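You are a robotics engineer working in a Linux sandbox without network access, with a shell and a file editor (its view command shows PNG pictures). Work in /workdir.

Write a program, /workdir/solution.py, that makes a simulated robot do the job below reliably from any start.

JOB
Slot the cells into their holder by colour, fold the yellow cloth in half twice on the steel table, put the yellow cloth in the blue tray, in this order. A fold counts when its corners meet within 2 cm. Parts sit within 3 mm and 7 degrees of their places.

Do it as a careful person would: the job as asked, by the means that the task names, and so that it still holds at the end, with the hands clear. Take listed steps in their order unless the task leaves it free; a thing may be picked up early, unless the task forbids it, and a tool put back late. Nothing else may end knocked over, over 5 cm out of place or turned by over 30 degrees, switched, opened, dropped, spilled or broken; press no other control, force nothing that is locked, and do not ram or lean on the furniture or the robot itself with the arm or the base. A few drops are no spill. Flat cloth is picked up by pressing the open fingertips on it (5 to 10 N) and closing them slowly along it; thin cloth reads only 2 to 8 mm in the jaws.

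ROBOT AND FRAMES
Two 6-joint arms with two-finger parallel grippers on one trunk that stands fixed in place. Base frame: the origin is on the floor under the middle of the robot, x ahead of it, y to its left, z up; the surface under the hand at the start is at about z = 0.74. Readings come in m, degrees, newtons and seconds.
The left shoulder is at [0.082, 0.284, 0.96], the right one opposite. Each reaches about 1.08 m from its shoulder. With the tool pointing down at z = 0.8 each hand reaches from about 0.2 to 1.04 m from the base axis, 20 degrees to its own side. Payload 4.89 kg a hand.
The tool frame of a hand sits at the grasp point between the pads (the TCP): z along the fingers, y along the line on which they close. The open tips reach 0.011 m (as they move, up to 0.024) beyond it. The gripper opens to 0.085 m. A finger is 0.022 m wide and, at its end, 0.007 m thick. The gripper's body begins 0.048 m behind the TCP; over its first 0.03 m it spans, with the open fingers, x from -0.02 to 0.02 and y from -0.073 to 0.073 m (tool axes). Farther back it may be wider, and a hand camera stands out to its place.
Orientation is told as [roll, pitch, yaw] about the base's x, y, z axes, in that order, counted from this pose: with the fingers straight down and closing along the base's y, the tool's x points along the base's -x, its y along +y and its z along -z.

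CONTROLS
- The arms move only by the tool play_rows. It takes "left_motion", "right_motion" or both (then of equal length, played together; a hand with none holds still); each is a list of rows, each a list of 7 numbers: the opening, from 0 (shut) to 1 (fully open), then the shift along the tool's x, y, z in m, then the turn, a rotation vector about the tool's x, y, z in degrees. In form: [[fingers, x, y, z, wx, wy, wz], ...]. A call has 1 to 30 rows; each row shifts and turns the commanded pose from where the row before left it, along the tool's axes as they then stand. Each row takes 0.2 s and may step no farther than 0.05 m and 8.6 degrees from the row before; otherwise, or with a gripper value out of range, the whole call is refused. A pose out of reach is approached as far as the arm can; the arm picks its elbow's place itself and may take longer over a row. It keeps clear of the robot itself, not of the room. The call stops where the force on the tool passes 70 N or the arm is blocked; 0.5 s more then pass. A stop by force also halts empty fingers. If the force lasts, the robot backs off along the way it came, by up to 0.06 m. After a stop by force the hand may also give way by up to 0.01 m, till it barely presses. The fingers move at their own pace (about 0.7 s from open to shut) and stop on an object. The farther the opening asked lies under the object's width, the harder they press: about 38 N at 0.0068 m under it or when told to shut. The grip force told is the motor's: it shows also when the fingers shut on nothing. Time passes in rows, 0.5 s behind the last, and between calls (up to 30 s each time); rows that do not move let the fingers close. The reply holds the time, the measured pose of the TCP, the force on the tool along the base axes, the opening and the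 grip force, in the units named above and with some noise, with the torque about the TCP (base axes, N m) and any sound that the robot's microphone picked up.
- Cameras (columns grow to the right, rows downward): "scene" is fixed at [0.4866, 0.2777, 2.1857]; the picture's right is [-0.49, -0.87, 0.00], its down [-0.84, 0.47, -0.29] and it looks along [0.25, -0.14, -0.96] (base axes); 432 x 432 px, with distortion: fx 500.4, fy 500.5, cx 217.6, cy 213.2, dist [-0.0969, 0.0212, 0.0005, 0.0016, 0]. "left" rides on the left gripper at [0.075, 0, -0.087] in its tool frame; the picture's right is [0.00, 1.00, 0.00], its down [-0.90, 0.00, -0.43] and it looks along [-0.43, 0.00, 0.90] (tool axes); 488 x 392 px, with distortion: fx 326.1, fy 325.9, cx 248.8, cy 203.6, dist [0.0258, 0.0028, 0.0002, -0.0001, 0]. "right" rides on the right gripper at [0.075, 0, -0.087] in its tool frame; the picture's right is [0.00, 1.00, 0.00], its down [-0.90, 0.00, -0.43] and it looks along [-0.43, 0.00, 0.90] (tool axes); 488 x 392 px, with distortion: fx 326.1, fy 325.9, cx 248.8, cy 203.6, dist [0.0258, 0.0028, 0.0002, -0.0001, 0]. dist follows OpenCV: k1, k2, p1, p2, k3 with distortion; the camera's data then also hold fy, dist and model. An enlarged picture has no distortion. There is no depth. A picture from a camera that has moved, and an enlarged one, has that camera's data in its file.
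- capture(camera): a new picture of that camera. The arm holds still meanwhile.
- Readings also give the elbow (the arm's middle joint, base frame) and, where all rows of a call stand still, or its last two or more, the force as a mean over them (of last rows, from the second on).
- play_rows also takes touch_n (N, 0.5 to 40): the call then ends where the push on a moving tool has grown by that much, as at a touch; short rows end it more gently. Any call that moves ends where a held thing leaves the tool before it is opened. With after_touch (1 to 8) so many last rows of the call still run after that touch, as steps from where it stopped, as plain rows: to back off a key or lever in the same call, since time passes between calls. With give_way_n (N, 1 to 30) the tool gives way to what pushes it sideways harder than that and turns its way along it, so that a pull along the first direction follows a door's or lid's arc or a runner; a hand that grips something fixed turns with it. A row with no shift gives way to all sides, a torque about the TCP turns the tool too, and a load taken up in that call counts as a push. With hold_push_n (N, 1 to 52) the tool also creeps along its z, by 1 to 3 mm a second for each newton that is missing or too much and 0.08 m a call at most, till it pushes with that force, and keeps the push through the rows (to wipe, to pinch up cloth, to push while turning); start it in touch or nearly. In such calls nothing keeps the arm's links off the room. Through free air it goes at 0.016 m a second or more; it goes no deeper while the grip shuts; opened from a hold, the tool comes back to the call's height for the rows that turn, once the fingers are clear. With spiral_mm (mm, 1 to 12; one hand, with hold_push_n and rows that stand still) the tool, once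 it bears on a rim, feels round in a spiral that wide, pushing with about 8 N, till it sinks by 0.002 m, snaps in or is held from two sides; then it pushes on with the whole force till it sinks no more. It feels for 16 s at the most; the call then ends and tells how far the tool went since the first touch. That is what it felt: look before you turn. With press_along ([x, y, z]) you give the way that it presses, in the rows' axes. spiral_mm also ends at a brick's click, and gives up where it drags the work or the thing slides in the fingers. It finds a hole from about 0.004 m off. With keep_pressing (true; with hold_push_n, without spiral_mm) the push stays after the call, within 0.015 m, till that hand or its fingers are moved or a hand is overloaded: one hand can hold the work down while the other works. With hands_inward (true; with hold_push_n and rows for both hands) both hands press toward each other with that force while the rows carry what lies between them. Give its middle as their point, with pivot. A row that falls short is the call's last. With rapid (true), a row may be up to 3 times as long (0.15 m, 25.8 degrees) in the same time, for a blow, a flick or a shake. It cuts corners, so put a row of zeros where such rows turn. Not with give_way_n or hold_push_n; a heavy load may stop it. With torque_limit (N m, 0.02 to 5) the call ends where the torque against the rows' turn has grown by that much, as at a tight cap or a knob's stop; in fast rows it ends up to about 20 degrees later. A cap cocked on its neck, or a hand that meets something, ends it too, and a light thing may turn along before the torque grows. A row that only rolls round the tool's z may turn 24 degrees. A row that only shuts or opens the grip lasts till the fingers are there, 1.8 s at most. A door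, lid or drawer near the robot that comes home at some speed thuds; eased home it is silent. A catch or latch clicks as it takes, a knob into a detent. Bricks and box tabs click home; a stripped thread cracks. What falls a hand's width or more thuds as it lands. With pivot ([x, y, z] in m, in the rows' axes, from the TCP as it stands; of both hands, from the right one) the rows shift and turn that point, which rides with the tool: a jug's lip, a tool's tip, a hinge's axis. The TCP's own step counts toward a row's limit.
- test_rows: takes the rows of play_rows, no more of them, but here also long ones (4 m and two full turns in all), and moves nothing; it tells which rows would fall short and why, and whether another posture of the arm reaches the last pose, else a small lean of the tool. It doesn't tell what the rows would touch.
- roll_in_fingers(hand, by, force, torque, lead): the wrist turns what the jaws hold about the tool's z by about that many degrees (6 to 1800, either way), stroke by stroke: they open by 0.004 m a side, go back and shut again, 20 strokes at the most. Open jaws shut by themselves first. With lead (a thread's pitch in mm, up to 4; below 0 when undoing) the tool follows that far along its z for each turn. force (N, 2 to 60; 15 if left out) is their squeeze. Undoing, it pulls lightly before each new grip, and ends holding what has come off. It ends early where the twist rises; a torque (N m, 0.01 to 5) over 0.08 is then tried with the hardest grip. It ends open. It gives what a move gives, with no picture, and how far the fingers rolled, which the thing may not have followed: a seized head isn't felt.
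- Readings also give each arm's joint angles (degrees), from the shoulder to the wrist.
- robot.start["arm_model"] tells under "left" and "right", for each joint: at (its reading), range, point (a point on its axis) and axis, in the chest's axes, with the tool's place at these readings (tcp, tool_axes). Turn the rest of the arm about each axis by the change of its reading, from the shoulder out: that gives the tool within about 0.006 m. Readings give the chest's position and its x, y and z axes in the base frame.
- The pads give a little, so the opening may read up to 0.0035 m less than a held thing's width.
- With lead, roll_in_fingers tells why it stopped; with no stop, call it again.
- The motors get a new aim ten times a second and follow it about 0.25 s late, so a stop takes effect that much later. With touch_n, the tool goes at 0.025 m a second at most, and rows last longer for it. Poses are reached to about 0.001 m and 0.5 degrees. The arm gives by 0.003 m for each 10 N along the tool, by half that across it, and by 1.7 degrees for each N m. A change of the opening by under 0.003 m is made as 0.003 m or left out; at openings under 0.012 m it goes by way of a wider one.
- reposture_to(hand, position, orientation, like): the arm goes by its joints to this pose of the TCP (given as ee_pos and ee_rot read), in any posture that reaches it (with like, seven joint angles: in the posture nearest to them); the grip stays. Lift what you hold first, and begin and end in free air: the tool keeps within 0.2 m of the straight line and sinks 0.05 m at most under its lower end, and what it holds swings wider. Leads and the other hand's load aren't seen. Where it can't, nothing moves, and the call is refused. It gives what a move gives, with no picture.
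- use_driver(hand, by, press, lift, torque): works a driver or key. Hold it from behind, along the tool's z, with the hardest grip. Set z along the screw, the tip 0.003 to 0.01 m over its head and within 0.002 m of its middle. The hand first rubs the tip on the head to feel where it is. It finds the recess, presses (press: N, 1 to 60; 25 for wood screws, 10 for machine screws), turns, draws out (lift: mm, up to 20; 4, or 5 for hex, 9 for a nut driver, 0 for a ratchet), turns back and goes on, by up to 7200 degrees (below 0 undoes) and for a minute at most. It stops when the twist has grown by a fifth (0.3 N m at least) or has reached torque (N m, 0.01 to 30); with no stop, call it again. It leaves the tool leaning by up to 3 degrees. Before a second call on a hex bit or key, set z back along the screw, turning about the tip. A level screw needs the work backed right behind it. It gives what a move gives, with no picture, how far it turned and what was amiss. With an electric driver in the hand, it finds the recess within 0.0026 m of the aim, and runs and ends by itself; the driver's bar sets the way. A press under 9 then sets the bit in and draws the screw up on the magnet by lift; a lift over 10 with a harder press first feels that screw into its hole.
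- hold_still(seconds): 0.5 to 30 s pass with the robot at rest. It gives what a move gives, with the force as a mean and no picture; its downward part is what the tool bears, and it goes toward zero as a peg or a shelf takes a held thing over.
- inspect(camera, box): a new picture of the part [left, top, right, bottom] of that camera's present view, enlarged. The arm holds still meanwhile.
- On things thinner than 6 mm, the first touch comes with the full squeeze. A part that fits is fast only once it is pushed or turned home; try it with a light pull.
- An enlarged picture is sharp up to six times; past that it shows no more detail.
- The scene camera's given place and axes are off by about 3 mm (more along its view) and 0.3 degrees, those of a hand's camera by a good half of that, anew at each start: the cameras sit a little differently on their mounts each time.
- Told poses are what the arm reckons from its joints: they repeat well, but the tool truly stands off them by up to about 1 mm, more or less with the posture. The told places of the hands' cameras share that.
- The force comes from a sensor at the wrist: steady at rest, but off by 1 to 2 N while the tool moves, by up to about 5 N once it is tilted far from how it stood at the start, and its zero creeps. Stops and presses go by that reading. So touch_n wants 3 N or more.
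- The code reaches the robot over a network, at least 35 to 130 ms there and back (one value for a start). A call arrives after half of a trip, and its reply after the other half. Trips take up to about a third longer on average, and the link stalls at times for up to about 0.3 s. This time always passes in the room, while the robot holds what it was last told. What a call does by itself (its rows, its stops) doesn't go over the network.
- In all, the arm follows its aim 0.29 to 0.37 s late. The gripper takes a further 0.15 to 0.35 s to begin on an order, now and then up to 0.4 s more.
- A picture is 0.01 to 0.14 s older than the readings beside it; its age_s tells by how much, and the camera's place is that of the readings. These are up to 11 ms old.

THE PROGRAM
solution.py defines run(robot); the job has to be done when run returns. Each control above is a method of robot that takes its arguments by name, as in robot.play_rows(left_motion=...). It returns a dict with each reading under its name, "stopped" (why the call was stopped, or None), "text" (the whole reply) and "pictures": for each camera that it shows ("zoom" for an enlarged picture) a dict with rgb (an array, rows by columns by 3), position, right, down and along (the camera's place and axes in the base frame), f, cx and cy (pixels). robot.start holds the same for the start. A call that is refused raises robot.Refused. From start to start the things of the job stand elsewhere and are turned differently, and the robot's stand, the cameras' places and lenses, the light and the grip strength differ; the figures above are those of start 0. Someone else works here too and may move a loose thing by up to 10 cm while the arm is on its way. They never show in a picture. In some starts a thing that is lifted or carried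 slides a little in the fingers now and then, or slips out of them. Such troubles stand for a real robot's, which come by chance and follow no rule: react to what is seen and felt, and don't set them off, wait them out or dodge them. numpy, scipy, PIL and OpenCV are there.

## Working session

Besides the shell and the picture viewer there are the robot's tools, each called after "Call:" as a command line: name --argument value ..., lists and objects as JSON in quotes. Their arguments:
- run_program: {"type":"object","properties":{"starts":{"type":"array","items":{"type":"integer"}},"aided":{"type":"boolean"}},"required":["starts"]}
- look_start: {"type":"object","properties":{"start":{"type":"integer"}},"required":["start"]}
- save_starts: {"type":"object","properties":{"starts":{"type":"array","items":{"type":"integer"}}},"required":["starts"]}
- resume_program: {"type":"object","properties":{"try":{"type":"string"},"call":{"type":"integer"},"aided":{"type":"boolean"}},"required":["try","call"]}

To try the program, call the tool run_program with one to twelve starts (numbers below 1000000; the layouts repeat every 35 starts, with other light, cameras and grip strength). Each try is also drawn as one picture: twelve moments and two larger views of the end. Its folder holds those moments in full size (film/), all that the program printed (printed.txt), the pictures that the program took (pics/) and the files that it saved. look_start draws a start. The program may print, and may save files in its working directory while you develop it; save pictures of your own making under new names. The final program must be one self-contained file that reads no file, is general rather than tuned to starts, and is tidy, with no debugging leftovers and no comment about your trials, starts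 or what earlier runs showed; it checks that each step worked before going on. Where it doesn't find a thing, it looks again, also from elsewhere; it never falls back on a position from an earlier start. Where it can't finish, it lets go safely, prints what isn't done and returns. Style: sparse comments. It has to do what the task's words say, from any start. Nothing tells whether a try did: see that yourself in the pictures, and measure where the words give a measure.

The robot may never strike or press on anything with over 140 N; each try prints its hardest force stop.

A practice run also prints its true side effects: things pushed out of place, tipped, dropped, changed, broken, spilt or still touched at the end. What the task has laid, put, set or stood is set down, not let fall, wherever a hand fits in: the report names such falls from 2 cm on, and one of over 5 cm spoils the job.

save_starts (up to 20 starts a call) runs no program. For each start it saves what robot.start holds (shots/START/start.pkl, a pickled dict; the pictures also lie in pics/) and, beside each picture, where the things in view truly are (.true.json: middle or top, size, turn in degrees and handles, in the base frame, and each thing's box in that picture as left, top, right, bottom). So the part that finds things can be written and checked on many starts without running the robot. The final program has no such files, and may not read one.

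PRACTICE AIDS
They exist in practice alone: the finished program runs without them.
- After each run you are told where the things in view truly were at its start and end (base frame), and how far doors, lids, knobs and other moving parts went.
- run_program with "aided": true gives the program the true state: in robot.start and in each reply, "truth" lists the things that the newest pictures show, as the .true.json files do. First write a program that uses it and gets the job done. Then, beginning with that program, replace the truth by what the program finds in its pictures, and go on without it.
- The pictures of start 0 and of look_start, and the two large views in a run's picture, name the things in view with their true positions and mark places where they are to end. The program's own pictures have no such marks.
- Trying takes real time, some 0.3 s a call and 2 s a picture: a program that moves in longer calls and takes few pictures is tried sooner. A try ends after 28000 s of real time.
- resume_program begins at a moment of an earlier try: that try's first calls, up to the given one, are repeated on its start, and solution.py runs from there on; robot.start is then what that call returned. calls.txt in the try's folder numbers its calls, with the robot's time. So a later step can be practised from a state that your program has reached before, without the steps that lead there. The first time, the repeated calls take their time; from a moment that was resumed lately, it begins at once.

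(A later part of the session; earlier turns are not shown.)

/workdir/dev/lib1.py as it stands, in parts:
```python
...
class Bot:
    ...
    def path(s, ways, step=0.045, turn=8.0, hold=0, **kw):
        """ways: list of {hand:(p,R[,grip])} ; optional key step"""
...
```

```bash
cd /workdir && sed -n 1230,1543p solution.py
```

```text
        else:
            self.shake_out(outline)

    def spread(self, outline, grips, half):
        """Takes the two ends of an edge, pulls it taut and draws the cloth over the table's edge."""
        arms, bench, y = self.arms, self.bench, self.lane(0.175)
        self.pinch(outline, {h: grip[:2] for h, grip in grips.items()})
        level = {h: downward(grip[2]) for h, grip in grips.items()}
        leaning = {h: turn("y", -20) @ rot for h, rot in level.items()}
        left, right = grips["left"][0], grips["right"][0]
        half, midway = self.stretch(half), (left + right) / 4 + [0.03 - bench.edge / 2, y / 2]
        ways = [self.pair(*midway, 0.2, half, level, wrap(bearing(left - right) - 90) / 2),
                self.pair(0.06, y, 0.335, half, level)]
        if not all(map(arms.apart, ways)):
            raise Trouble("the two pinches are too close together")
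        arms.move(*ways, step=0.035, roughly=True)
        self.require(*HANDS)
        self.spreads, self.spoilt, self.far_side = self.spreads + 1, [], 0.0
        half = self.stretch(SIZE / 2 - 0.005)
        arms.move(self.pair(-0.05, y, 0.34, half, level), self.pair(-0.05, y, 0.18, half, level),
                  {**self.pair(0.13, y, 0.085, half, leaning), "step": 0.03},
                  {**self.pair(0.28, y, 0.018, half, leaning), "step": 0.03}, roughly=True)
        self.require(*HANDS)
        arms.move({**{h: (None, None, 0.04) for h in HANDS}, "rows": 3}, self.pair(0.28, y, 0.12, half, leaning),
                  self.pair(0.15, y, 0.25, 0.2, level), roughly=True)
        self.middle = np.array([bench.edge + 0.16, y])

    def spots_on(self, outline):
        """Places well within the outline, the deepest first."""
        spots = Grid(outline.middle - 0.2, outline.middle + 0.2, 0.01).xy.reshape(-1, 2)
        return sorted((xy for xy in spots if outline.depth(xy) > 0.02), key=outline.depth, reverse=True)

    def turn_back(self, way):
        """Lifts the part that lies farthest along the way off what it covers and lays it nearer the middle."""
        try:
            self.find()
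            outline = self.look()
            tip, yaw = outline[outline.farthest(way)], wrap(bearing(way), 180)
            near = [xy for xy in self.spots_on(outline) if 0.06 < np.linalg.norm(xy - tip) < 0.085]
            for xy in [xy for xy in near if self.can_pinch("right", xy, yaw)][:1]:
                self.pinch(outline, {"right": (xy, yaw)})
                path = (0.02, 0.15), (-0.02, 0.14), (-0.05, 0.07), (-0.09, 0.025)
                self.arms.move(*[self.over({"right": (xy + s * way, yaw)}, z) for s, z in path], step=0.02)
        except Trouble as trouble:
            print("The cloth was not turned back:", trouble)
        self.bench.withdraw("right")

    def bring_near(self, outline, hems):
        """Slides it as it lies to where both hands reach it, with its likeliest edge turned to the robot."""
        middle = np.array([self.bench.edge + 0.16, self.lane(0.175)])
        angle = next((wrap(90 - bearing(outline[a] - outline[b]), 180) for _, a, b in hems), 0.0)
        in_tray = np.abs(outline.middle - self.bench.tray[0]).max() < 0.15
        if in_tray or (np.linalg.norm(middle - outline.middle) < 0.04 and abs(angle) < 30):
            return False
        for xy, hand in itertools.product(self.spots_on(outline), HANDS[::-1]):
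            end, yaw = middle + turn("z", angle)[:2, :2] @ (xy - outline.middle), 90 - angle / 2
            if self.can_press(hand, xy, yaw, OPEN) and self.can_press(hand, end, yaw + angle, OPEN):
                self.slide(hand, xy, yaw, end, angle)
                self.bench.withdraw(hand)
                self.middle, self.spoilt = middle, []
                return True
        return False

    def shake_out(self, outline):
        """Lifts it by one tip, or else anywhere on its rim, and lays it down afresh."""
        tips = [i for i, _ in sorted(outline.corners(), key=lambda tip: -tip[1])]
        for index, sign in itertools.product((*tips, *range(0, len(outline.points), 30)), (1, -1)):
            xy, way = outline.beside(index, sign)
            hand, yaw = "left" if xy[1] > 0 else "right", wrap(way + 90, 180)
            if self.can_pinch(hand, xy, yaw):
                break
        else:
            raise Trouble("it cannot be reached")
        self.make_room(hand)
        self.pinch(outline, {hand: (xy, yaw)})
        self.lay_down([hand])
        self.spreads, self.spoilt = 0, []
        self.bench.withdraw(hand)
        self.find()

    def stretch(self, most):
        """Parts the hands till the edge between them is taut; gives half their distance."""
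        arms = self.arms
        for _ in range(24):
            gap = at(arms.pose("left")[0] - arms.pose("right")[0], 0.0)
            half, pull = np.linalg.norm(gap) / 2, (arms.force("right") - arms.force("left")) @ unit(gap) / 2
            if pull > 2.0 or half > most:
                break
            gain = (0.006 if pull < 0.7 else 0.002) * unit(gap)
            arms.move({h: (arms.pose(h)[0] + SIDE[h] * gain, None) for h in HANDS}, roughly=True)
        return min(half, most)

    def first_fold(self, outline):
        """Lifts it by the middles of two sides, so that it hangs double, and lays it down again."""
        arms, y = self.arms, self.lane(0.175)
        middles, ahead = outline.halfway()
        if not middles:
            return False
        spots = {h: (middles[h] - SIDE[h] * 0.016 * across(ahead), bearing(ahead) - 90 * SIDE[h]) for h in HANDS}
        if not all(self.can_pinch(h, *spot) for h, spot in spots.items()):
            return False
        self.pinch(outline, spots)

        def both(x, z, lean=0, half=SIZE / 2 - 0.012):
            return self.pair(x, y, z, half, {h: turn("y", lean) @ downward(-90 * SIDE[h]) for h in HANDS})

        # Fingers that point back at the robot let the crease fall flat.
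        lean = max(a for a in range(0, 26, 5) if not a or all(arms.reaches(h, *both(0.19, 0, a)[h]) for h in HANDS))
        arms.move(self.over(spots, 0.185), both(-0.03, 0.19), step=0.03, roughly=True)
        self.require(*HANDS)
        arms.move(both(-0.03, 0.1), both(0.09, 0.04, lean), both(0.18, 0.009, lean), step=0.025)
        self.require(*HANDS)
        arms.move({**{h: (None, None, 0.021) for h in HANDS}, "rows": 3},
                  {**both(0.18 + 0.0008 * lean, 0.06, 0.8 * lean), "step": 0.03},
                  both(0.18, 0.11), both(0.15, 0.25, half=0.2), roughly=True)
        self.folds, self.spreads, self.spoilt, self.middle = 1, 0, [], np.array([self.bench.edge + 0.11, y])
        return True

    def slide(self, hand, start, yaw, end, angle):
        """Presses the open fingertips on the cloth and moves it bodily."""
        arms, z = self.arms, self.bench.top
        self.make_room(hand)
        arms.move({hand: (at(start, z + 0.13), downward(yaw), OPEN)}, {hand: (at(start, z + 0.07), None)}, roughly=True)
        arms.move({hand: (at(start, z + 0.017), None)}, step=0.005, touch_n=4)
        arms.move({hand: (None, None), "rows": 3}, hold_push_n=4)
        arms.move({hand: (at(end, arms.pose(hand)[0][2]), downward(yaw + angle * 1.02))},
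                  step=0.015, swing=5, hold_push_n=4)
        arms.move({hand: (at(end, z + 0.07), None)}, step=0.03, roughly=True)
        self.middle, self.far_side = np.array(end), self.far_side + angle

    def scoop(self, spots):
        """Brings a finger under the overhanging cloth and shuts the other one on it; a spot is a y and a rotation."""
        arms, bench = self.arms, self.bench

        def under(x, z, width, opening):
            way = {}
            for h, (y, rot) in spots.items():
                lower = np.array([bench.edge - 0.002 - 0.011 * abs(rot[0, 0]) + x, y, bench.top + z])
                way[h] = (*by_tips(lower + rot[:, 1] * np.sign(rot[2, 1]) * width / 2, rot, width), opening)
            return way

        arms.move({h: ([bench.edge - 0.04, y + 0.09 * SIDE[h] * (len(spots) - 1), bench.top + 0.21],
                       downward(-90 * np.sign(rot[1, 0])), 0.05) for h, (y, rot) in spots.items()})
        arms.move(under(-0.05, 0.04, 0.05, 0.05), under(-0.035, -0.025, 0.05, 0.05))
        arms.move({**under(-0.003, -0.025, 0.05, 0.05), "step": 0.02}, {**under(0, -0.015, 0.05, 0.05), "step": 0.01},
                  {**under(0, 0.002, 0.05, 0.05), "step": 0.01})
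        widths = np.linspace(0.05, 0, 8)
        arms.move(*[under(0, 0.002, max(a, 0.003), b) for a, b in zip(widths, [*widths[1:], 0])], rest=2)
        self.require(*spots)

    def overhang(self, outline, yaw, length, y, over):
        """Slides the side that faces against the yaw over the table's edge; gives the ends of that side."""
        edge = self.bench.edge
        for tries in range(4):
            quad = outline.quad(yaw)
            sides = quad[[3, 2]] - quad[:2]
            yaw = bearing(sides.sum(0))
            if tries == 0 and quad[:, 0].min() > edge:
                length = np.linalg.norm(sides, axis=1)[:, None]
            ends = quad[[3, 2]] - length * heading(yaw)
            off = ends[:, 0] - edge + over
            in_lane = abs(ends[:, 1].mean() - y) < 0.025 and abs(yaw) < 3
            if in_lane and abs(off.mean()) < 0.005 and np.abs(off).max() < 0.009:
                return ends
            half = np.mean(length) / 2
            slack = np.clip(yaw, -tries, tries)
            self.slide("right", ends.mean(0) + half * heading(yaw), yaw / 2, [edge - over + half, y], -yaw - slack)
            outline, yaw = self.look(0.25 + 1.2 * half), 0.0
            if not outline.is_oblong(SIZE / 2, 2 * half):
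                raise Trouble("it has lost its shape")
        raise Trouble("it does not slide into place")

    def second_fold(self, outline):
        """Turns the strip till one end overhangs, clamps that end and lays it back on the other."""
        arms, bench = self.arms, self.bench
        yaw = outline.yaw - 90 * (outline.size[1] > outline.size[0])
        ends = self.overhang(outline, yaw, SIZE, self.lane(0.185), 0.025)
        y, over, width = ends[:, 1].mean(), bench.edge - ends[:, 0], ends[0, 1] - ends[1, 1]
        half = width / 2 - INSET

        def both(x, z, dip, y=y, **more):
            return self.pair(x, y, z, half, {h: forward(h, dip, toe=15) for h in HANDS}, **more)

        def lower_onto(corners, z):
            hem = unit(corners[1] - corners[0])
            tips = corners + over[:, None] * across(hem) + 0.001 * hem
            place, yaw = tips.mean(0) - [bench.edge, 0], bearing(tips[0] - tips[1]) - 90
            arms.move(both(place[0] + z - 0.018, z, 70, place[1], yaw=yaw), step=0.012, rest=1)
            return *place, yaw

        self.scoop({h: (y + SIDE[h] * half, forward(h, 26, toe=15)) for h in HANDS})
        arms.move(both(0.01, 0.06, 45), step=0.03)
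        for slack in (0.012, 0.014, 0.018):
            arms.move(both(0.04, 0.2, 70), both(0.01, 0.31, 90), both(-0.04, 0.31, 90), step=0.03)
            self.require(*HANDS)
            arms.move(both(-0.04, 0.2, 90), both(0.11, 0.13, 80), both(0.305, 0.05, 60), step=0.025)
            arms.move(both(0.21, 0.09, 60), both(0.1, 0.055, 70), step=0.02, rest=1)
            self.require(*HANDS)
            left, right = corners = self.lower_corners(y, width)
            if abs(np.linalg.norm(left - right) - width) < slack and abs(bearing(left - right) - 90) < 20:
                break
        else:
            raise Trouble("its lower half does not lie flat")
        lower_onto(corners, 0.035)
        x, y, yaw = lower_onto(self.lower_corners(y, width), 0.018)
        arms.move(*[both(x, 0.018, 70, y, yaw=yaw, opening=w) for w in (0.017, 0.034, 0.051, 0.068)], rest=2)
        arms.move({**both(x - 0.005, 0.06, 70, y, yaw=yaw), "step": 0.02},
                  {h: ([bench.edge, y + s * 0.2, bench.top + 0.21], downward(-90 * s), OPEN) for h, s in SIDE.items()})
        self.folds, self.far_side, self.middle = 2, yaw, np.array([bench.edge + x + 0.055, y])

    def lower_corners(self, y, width):
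        """The two corners that lie on the table, each seen from the hand above it."""
        corners = []
        for hand, s in SIDE.items():
            expected = np.array([self.bench.edge + 0.04, y + s * width / 2])
            outline = self.seen_in(self.arms.look(hand, fingers=False), expected, 0.09)
            if outline is None:
                raise Trouble("its lower half is not in sight")
            corners.append(outline[outline.farthest(heading(180 - 45 * s))])
        return np.array(corners)

    def stow(self, outline):
        """Clamps the middle of the last crease and draws the cloth over the tray's rim."""
        arms, bench = self.arms, self.bench
        if np.abs(outline.middle - bench.tray[0]).max() < 0.11:
            return self.settle(outline)
        yaw = self.far_side + 180 + wrap(outline.yaw - self.far_side, 90)
        x, y = self.overhang(outline, wrap(yaw), SIZE / 2, self.lane(0.125), 0.021).mean(0)

        def held(xy, z, dip, yaw, *opening):
            return {"right": by_tips(at(xy, bench.top + z), forward("left", dip, yaw)) + opening}

        self.scoop({"right": (y, forward("left", 26))})
        rise = (0.01, 0.05, 45), (0.04, 0.13, 70), (0.06, 0.18, 90)
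        arms.move(*[held([bench.edge + ahead, y], z, dip, 0) for ahead, z, dip in rise], step=0.025)
        self.require("right")
        middle, yaw = self.sight_tray(lambda xy: held(xy - [0.05, 0], 0.33, 90, 90))

        def along(s, z, dip, *opening):
            return held(middle + s * heading(yaw + 90), z, dip, yaw + 90, *opening)

        end = bench.edge - x + 0.006 - SIZE / 4
        arms.move(along(0.27, 0.2, 75), along(0.27, 0.15, 75), step=0.03, roughly=True)
        arms.move(along(0.2, 0.12, 75), along(0.1, 0.08, 75), along(0, 0.05, 70), along(end, 0.02, 70),
                  step=0.02, roughly=True)
        self.require("right")
        arms.move(*[along(end, 0.02, 70, w) for w in (0.017, 0.034, 0.051, 0.064)], rest=2)
        arms.move({**along(end, 0.07, 70), "step": 0.015},
                  {"right": (at(middle - [0.08, 0], bench.top + 0.22), downward(), OPEN)}, roughly=True)
        self.middle = middle
        return False

    def sight_tray(self, over):
        """Looks from above till the tray shows where it is expected."""
        bench = self.bench
        for shift in ((0, 0), (0, 0), (-0.08, 0), (0.08, 0), (0, 0)):
            self.arms.move(over(bench.tray[0] + shift), step=0.03, rest=1, roughly=True)
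            aimed, tray = bench.tray[0] + shift, find_tray([self.arms.look("right", fingers=False)], bench.top)
            bench.tray = tray or bench.tray
            if tray and np.linalg.norm(tray[0] - aimed) < 0.03:
                return tray
        raise Trouble("the tray is not in sight")

    def settle(self, outline):
        """Whether the cloth lies clear of the tray's rim; if not, slides it to the middle."""
        middle, yaw = self.bench.tray
        if np.abs((outline.points - middle) @ turn("z", yaw)[:2, :2]).max() < 0.106:
            return True
        self.slide("right", outline.middle, outline.yaw, middle, wrap(yaw - outline.yaw, 90))
        return False

    def let_go(self):
        """Lays down on the table whatever the hands still hold and takes them away."""
        arms, bench = self.arms, self.bench
        held = [h for h in self.holding() if arms.pose(h)[0][2] > bench.top + 0.07]
        for hand in HANDS:
            if hand not in held:
                bench.withdraw(hand)
        if held:
            with contextlib.suppress(Trouble):
                self.lay_down(held)
            for hand in held:
                bench.withdraw(hand)

    def lay_down(self, hands):
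        arms, bench, y = self.arms, self.bench, self.lane(0.175)
        now = {h: arms.pose(h) for h in hands}
        if len(hands) == 2:
            shift = y - np.mean([now[h][0][1] for h in hands])
            path = [{h: ([bench.edge + x, now[h][0][1] + shift, bench.top + z], None) for h in hands}
                    for x, z in ((0.03, 0.35), (0.22, 0.04))]
        else:
            s, hang = SIDE[hands[0]], (0.45, 0.36, 0.18)[self.folds]
            path = [{hands[0]: ([bench.edge + x, y + s * aside * hang, bench.top + 0.03 + z * hang], downward())}
                    for x, aside, z in ((0.09, -0.3, 1), (0.09, 0, 0.5), (0.08, 0.3, 0))]
        arms.move({h: (at(now[h][0], path[0][h][0][2]), None) for h in hands}, *path, step=0.03, roughly=True)
        self.middle = np.array([bench.edge + 0.12, y])


def run(robot):
    arms = Arms(robot)
    bench = Bench(arms)
    cloth = Cloth(arms, bench)
    undone = "the cells are not all slotted, and the cloth is neither folded nor in the tray"
    try:
        bench.explore()
        Cells(arms, bench).slot_all(cloth)
        undone = "the cloth is not lying folded in the tray"
        cloth.fold_and_stow()
        print("Done.")
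    except Trouble as trouble:
        print(f"Not done: {undone} ({trouble}).")
    for hand in HANDS:
        bench.withdraw(hand)
```

```bash
cd /workdir && ls runs/057_start2121 runs/057_start2121/film; ls runs/057_start2121/pics | tail -80 | tr '\n' ' '; echo; cat dev/sumup.py; echo; cat dev/sheet.py
```

```text
runs/057_start2121:
calls.txt
film
film.png
pics
printed.txt
solution.py

runs/057_start2121/film:
00_0s.png
01_27s.png
02_81s.png
03_104s.png
04_146s.png
05_188s.png
06_262s.png
07_330s.png
08_432s.png
09_541s.png
10_749s.png
11_836s.png
278_left.json 278_left.png 280_left.json 280_left.png 282_left.json 282_left.png 285_zoom.json 285_zoom.png 287_zoom.json 287_zoom.png 289_zoom.json 289_zoom.png 300_zoom.json 300_zoom.png 302_zoom.json 302_zoom.png 307_zoom.json 307_zoom.png 315_left.json 315_left.png 317_left.json 317_left.png 319_left.json 319_left.png 320_right.json 320_right.png 322_left.json 322_left.png 323_right.json 323_right.png 325_left.json 325_left.png 326_right.json 326_right.png 329_right.json 329_right.png 332_left.json 332_left.png 339_right.json 339_right.png 341_left.json 341_left.png 359_right.json 359_right.png 361_right.json 361_right.png 364_left.json 364_left.png 375_right.json 375_right.png 377_left.json 377_left.png 391_right.json 391_right.png 393_left.json 393_left.png 409_right.json 409_right.png 411_left.json 411_left.png 421_right.json 421_right.png 429_right.json 429_right.png 439_left.json 439_left.png 440_right.json 440_right.png 442_left.json 442_left.png 443_right.json 443_right.png 449_right.json 449_right.png 459_right.json 459_right.png 466_right.json 466_right.png 473_right.json 473_right.png 
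import sys,glob,re,numpy as np,itertools
for d in sorted(glob.glob(f'/workdir/runs/{sys.argv[1]}_*'),key=lambda d:int(d.split('start')[-1])):
    t=open(d+'/log.txt').read().replace('\n','')
    L=re.split(r'(?=\[\d+ \d+\] )',t)
    ev=[]
    for l in L:
        m=re.match(r'\[(\d+) (\d+)\] +(\S+)(.*)',l)
        if not m: continue
        k=m.group(3)
        if k in('TROUBLE','SHORT'): ev.append(f'{k[0]}@{m.group(1)}:'+m.group(4)[:38])
        elif k in('spread','first','fold','shake','settle','UNTIDY','SLID','PUSH','SPIRAL'): ev.append(k+('-' if m.group(4).startswith(' None') else ''))
        elif k=='CELLS': ev.append(f'CELLS@{m.group(1)}/{m.group(2)}s')
        elif k=='END':
            c=re.search(r'TRUE (.*)',l)
            g=''
            if c:
                P=np.array(eval(c.group(1))); g=round(max(np.linalg.norm(a-b) for a,b in itertools.combinations(P,2)))
            ev.append(f'END {m.group(2)}s gap {g}')
    print(d.split('/')[-1],' | '.join(ev)); p=open(d+'/printed.txt').read()
    for l in p.splitlines():
        if 'GAVE' in l or 'Not done' in l or 'Error' in l: print('    ',l)

import sys,glob,os,cv2,numpy as np
fs=sorted(glob.glob(f'/workdir/runs/{sys.argv[1]}/pics/*.png'),key=lambda f:int(os.path.basename(f).split('_')[0]))
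fs=fs[int(sys.argv[2]):] if len(sys.argv)>2 else fs
ims=[]
for f in fs[:16]:
    im=cv2.resize(cv2.imread(f),(465,374)); cv2.putText(im,os.path.basename(f),(3,13),0,0.45,(0,255,0),1); ims.append(im)
while len(ims)%4: ims.append(0*ims[0])
cv2.imwrite('/workdir/view/a.png',np.vstack([np.hstack(ims[i:i+4]) for i in range(0,len(ims),4)]))
```

```bash
cd /workdir && cat > dev/checkpics.py <<'EOF'
import sys,glob,os,cv2,json,numpy as np
# the last two close left-camera pictures of the holder in each try
rows=[]
for d in sorted(glob.glob(f'/workdir/runs/{sys.argv[1]}_*'),key=lambda d:int(d.split('start')[-1])):
    fs=sorted(glob.glob(d+'/pics/*.png'),key=lambda f:int(os.path.basename(f).split('_')[0]))
    last=max(i for i,f in enumerate(fs) if 'zoom' in f)
    im=cv2.imread(fs[last+2])[0:260]
    cv2.putText(im,d.split('start')[-1],(3,16),0,0.6,(0,255,0),2)
    rows.append(cv2.resize(im,(488,260)))
while len(rows)%3: rows.append(0*rows[0])
cv2.imwrite('/workdir/view/a.png',np.vstack([np.hstack(rows[i:i+3]) for i in range(0,len(rows),3)]))
EOF
python3 dev/checkpics.py 057
python3 - <<'EOF'
import numpy as np, itertools
C={2121:[[0.715, -0.325, 0.748], [0.715, -0.327, 0.746], [0.703, -0.336, 0.745], [0.714, -0.327, 0.749]],
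2117:[[0.712, -0.328, 0.753], [0.711, -0.333, 0.745], [0.712, -0.327, 0.746], [0.716, -0.326, 0.75]],
2112:[[0.704, -0.327, 0.752], [0.709, -0.328, 0.745], [0.71, -0.323, 0.746], [0.713, -0.322, 0.75]],
2132:[[0.707, -0.28, 0.754], [0.711, -0.283, 0.745], [0.712, -0.279, 0.752], [0.712, -0.279, 0.754]],
2130:[[0.706, -0.275, 0.751], [0.715, -0.277, 0.745], [0.712, -0.276, 0.747], [0.71, -0.274, 0.751]],
2110:[[0.713, -0.278, 0.754], [0.71, -0.285, 0.745], [0.713, -0.277, 0.751], [0.718, -0.279, 0.751]],
2113:[[0.76, -0.325, 0.751], [0.764, -0.328, 0.745], [0.765, -0.325, 0.747], [0.766, -0.323, 0.75]],
2119:[[0.806, -0.23, 0.751], [0.812, -0.229, 0.745], [0.814, -0.227, 0.746], [0.815, -0.225, 0.749]],
2124:[[0.806, -0.328, 0.753], [0.808, -0.331, 0.745], [0.81, -0.33, 0.746], [0.81, -0.327, 0.748]],
2127:[[0.716, -0.27, 0.755], [0.719, -0.274, 0.745], [0.719, -0.27, 0.746], [0.717, -0.269, 0.749]],
2104:[[0.808, -0.374, 0.749], [0.81, -0.378, 0.745], [0.809, -0.374, 0.747], [0.812, -0.372, 0.748]],
2134:[[0.812, -0.324, 0.754], [0.813, -0.328, 0.745], [0.815, -0.324, 0.746], [0.816, -0.323, 0.749]]}
for k,P in C.items():
    P=np.array(P); print(k, round(1000*max(np.linalg.norm(a-b) for a,b in itertools.combinations(P,2)),1))
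EOF
```

```text
2121 16.6
2117 9.9
2112 10.5
2132 10.3
2130 11.0
2110 11.8
2113 7.8
2119 10.5
2124 8.8
2127 11.2
2104 7.0
2134 9.9
```

View /workdir/view/a.png

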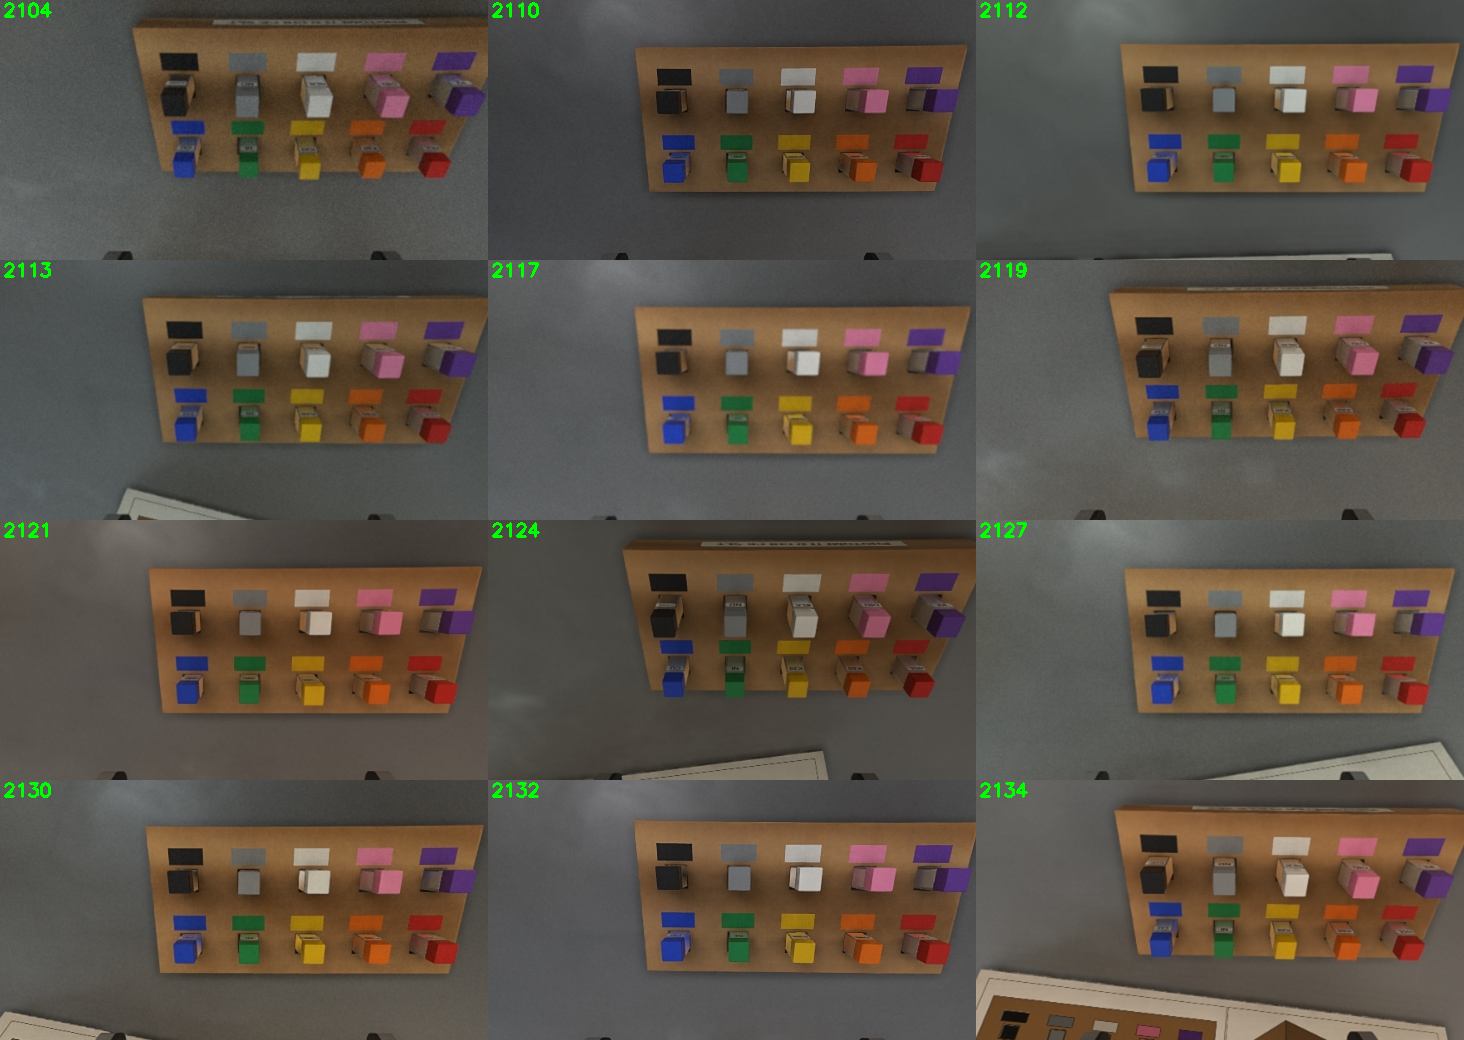

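```bash
cd /workdir && python3 - <<'EOF'
import cv2,numpy as np,glob,os
names='329_right 332_left 339_right 341_left 359_right 361_right 364_left 375_right 377_left 391_right 393_left 409_right 411_left 421_right 429_right 449_right'.split()
ims=[]
for n in names:
    im=cv2.resize(cv2.imread(f'runs/057_start2121/pics/{n}.png'),(400,321)); cv2.putText(im,n,(3,13),0,0.45,(0,255,0),1); ims.append(im)
cv2.imwrite('view/a.png',np.vstack([np.hstack(ims[i:i+4]) for i in range(0,16,4)]))
EOF
ls runs/057_start2132/pics | grep png | tr '\n' ' '; sed -n 1,3p runs/057_start2132/calls.txt | cut -c1-200
```

```text
000_left.png 000_right.png 000_scene.png 002_left.png 003_right.png 005_left.png 006_right.png 009_left.png 010_right.png 022_left.png 025_left.png 027_left.png 029_left.png 032_left.png 034_left.png 036_left.png 039_left.png 041_left.png 044_zoom.png 046_zoom.png 049_zoom.png 060_zoom.png 063_zoom.png 069_zoom.png 077_zoom.png 080_zoom.png 086_zoom.png 094_zoom.png 097_zoom.png 099_zoom.png 105_zoom.png 113_zoom.png 116_zoom.png 122_zoom.png 131_zoom.png 133_zoom.png 135_zoom.png 141_zoom.png 148_zoom.png 150_zoom.png 154_zoom.png 159_zoom.png 167_zoom.png 170_zoom.png 175_zoom.png 182_zoom.png 184_zoom.png 186_zoom.png 192_zoom.png 198_zoom.png 201_left.png 204_left.png 206_left.png 208_left.png 210_left.png 212_left.png 214_left.png 216_left.png 219_zoom.png 221_zoom.png 223_zoom.png 225_zoom.png 231_zoom.png 237_zoom.png 239_zoom.png 245_zoom.png 252_left.png 254_left.png 256_left.png 257_right.png 260_left.png 261_right.png 263_left.png 264_right.png 267_right.png 270_left.png 290_right.png 293_left.png 303_right.png 311_right.png 321_left.png 322_right.png 324_left.png 325_right.png 332_right.png 342_right.png 349_right.png 357_right.png 1 1.5 s play_rows
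2 1.6 s capture
3 1.7 s capture
```

View /workdir/view/a.png

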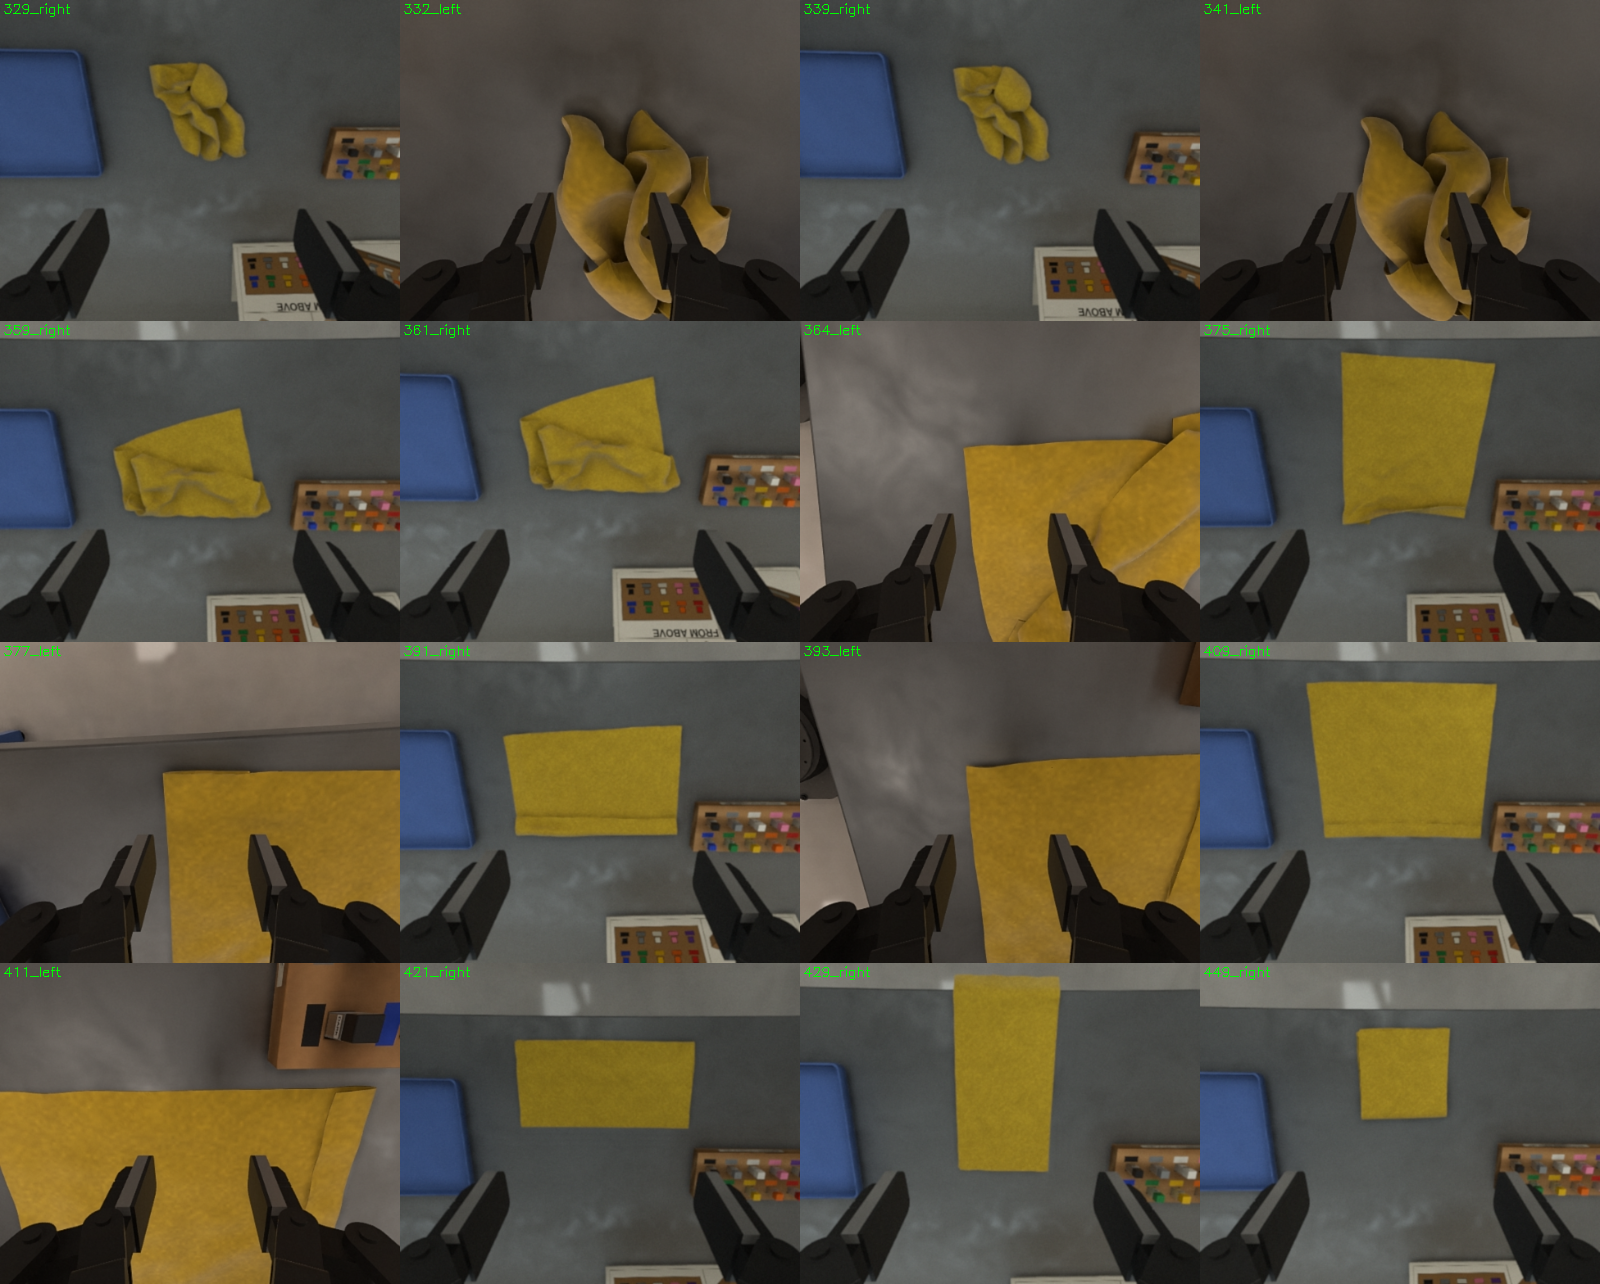

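```bash
cd /workdir && python3 - <<'EOF'
import cv2,numpy as np,glob,os
names='192_zoom 198_zoom 219_zoom 221_zoom 223_zoom 225_zoom'.split()
ims=[]
for n in names:
    im=cv2.resize(cv2.imread(f'runs/057_start2132/pics/{n}.png'),(400,321)); cv2.putText(im,n,(3,13),0,0.45,(0,255,0),1); ims.append(im)
cv2.imwrite('view/a.png',np.vstack([np.hstack(ims[i:i+3]) for i in range(0,6,3)]))
EOF
```

```text
(no output)
```

View /workdir/view/a.png

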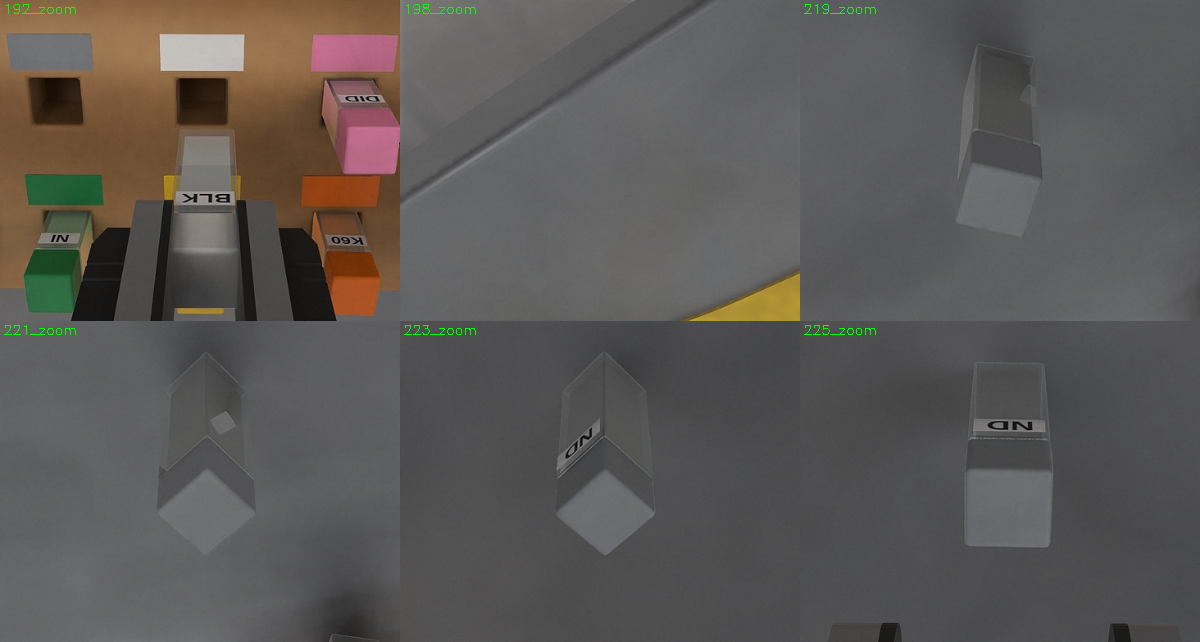

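```bash
cd /workdir && python3 - <<'EOF'
import random
random.seed(77)
L=[0,1,2,3,5,6,7,8,9,11,14,15,16,18,20,22,23,25,26,28,29,31,33,21]
S=[35*random.randrange(1000,28000)+l for l in L]
print(S[0::2]); print(S[1::2])
EOF
cmp solution.py dev/final_v2.py && echo same
```

```text
[951475, 408767, 310805, 978362, 370239, 674849, 307736, 672545, 793228, 37791, 67544, 233063]
[324836, 261278, 256486, 166958, 581186, 736135, 201828, 758297, 609165, 356083, 605181, 943831]
same
```

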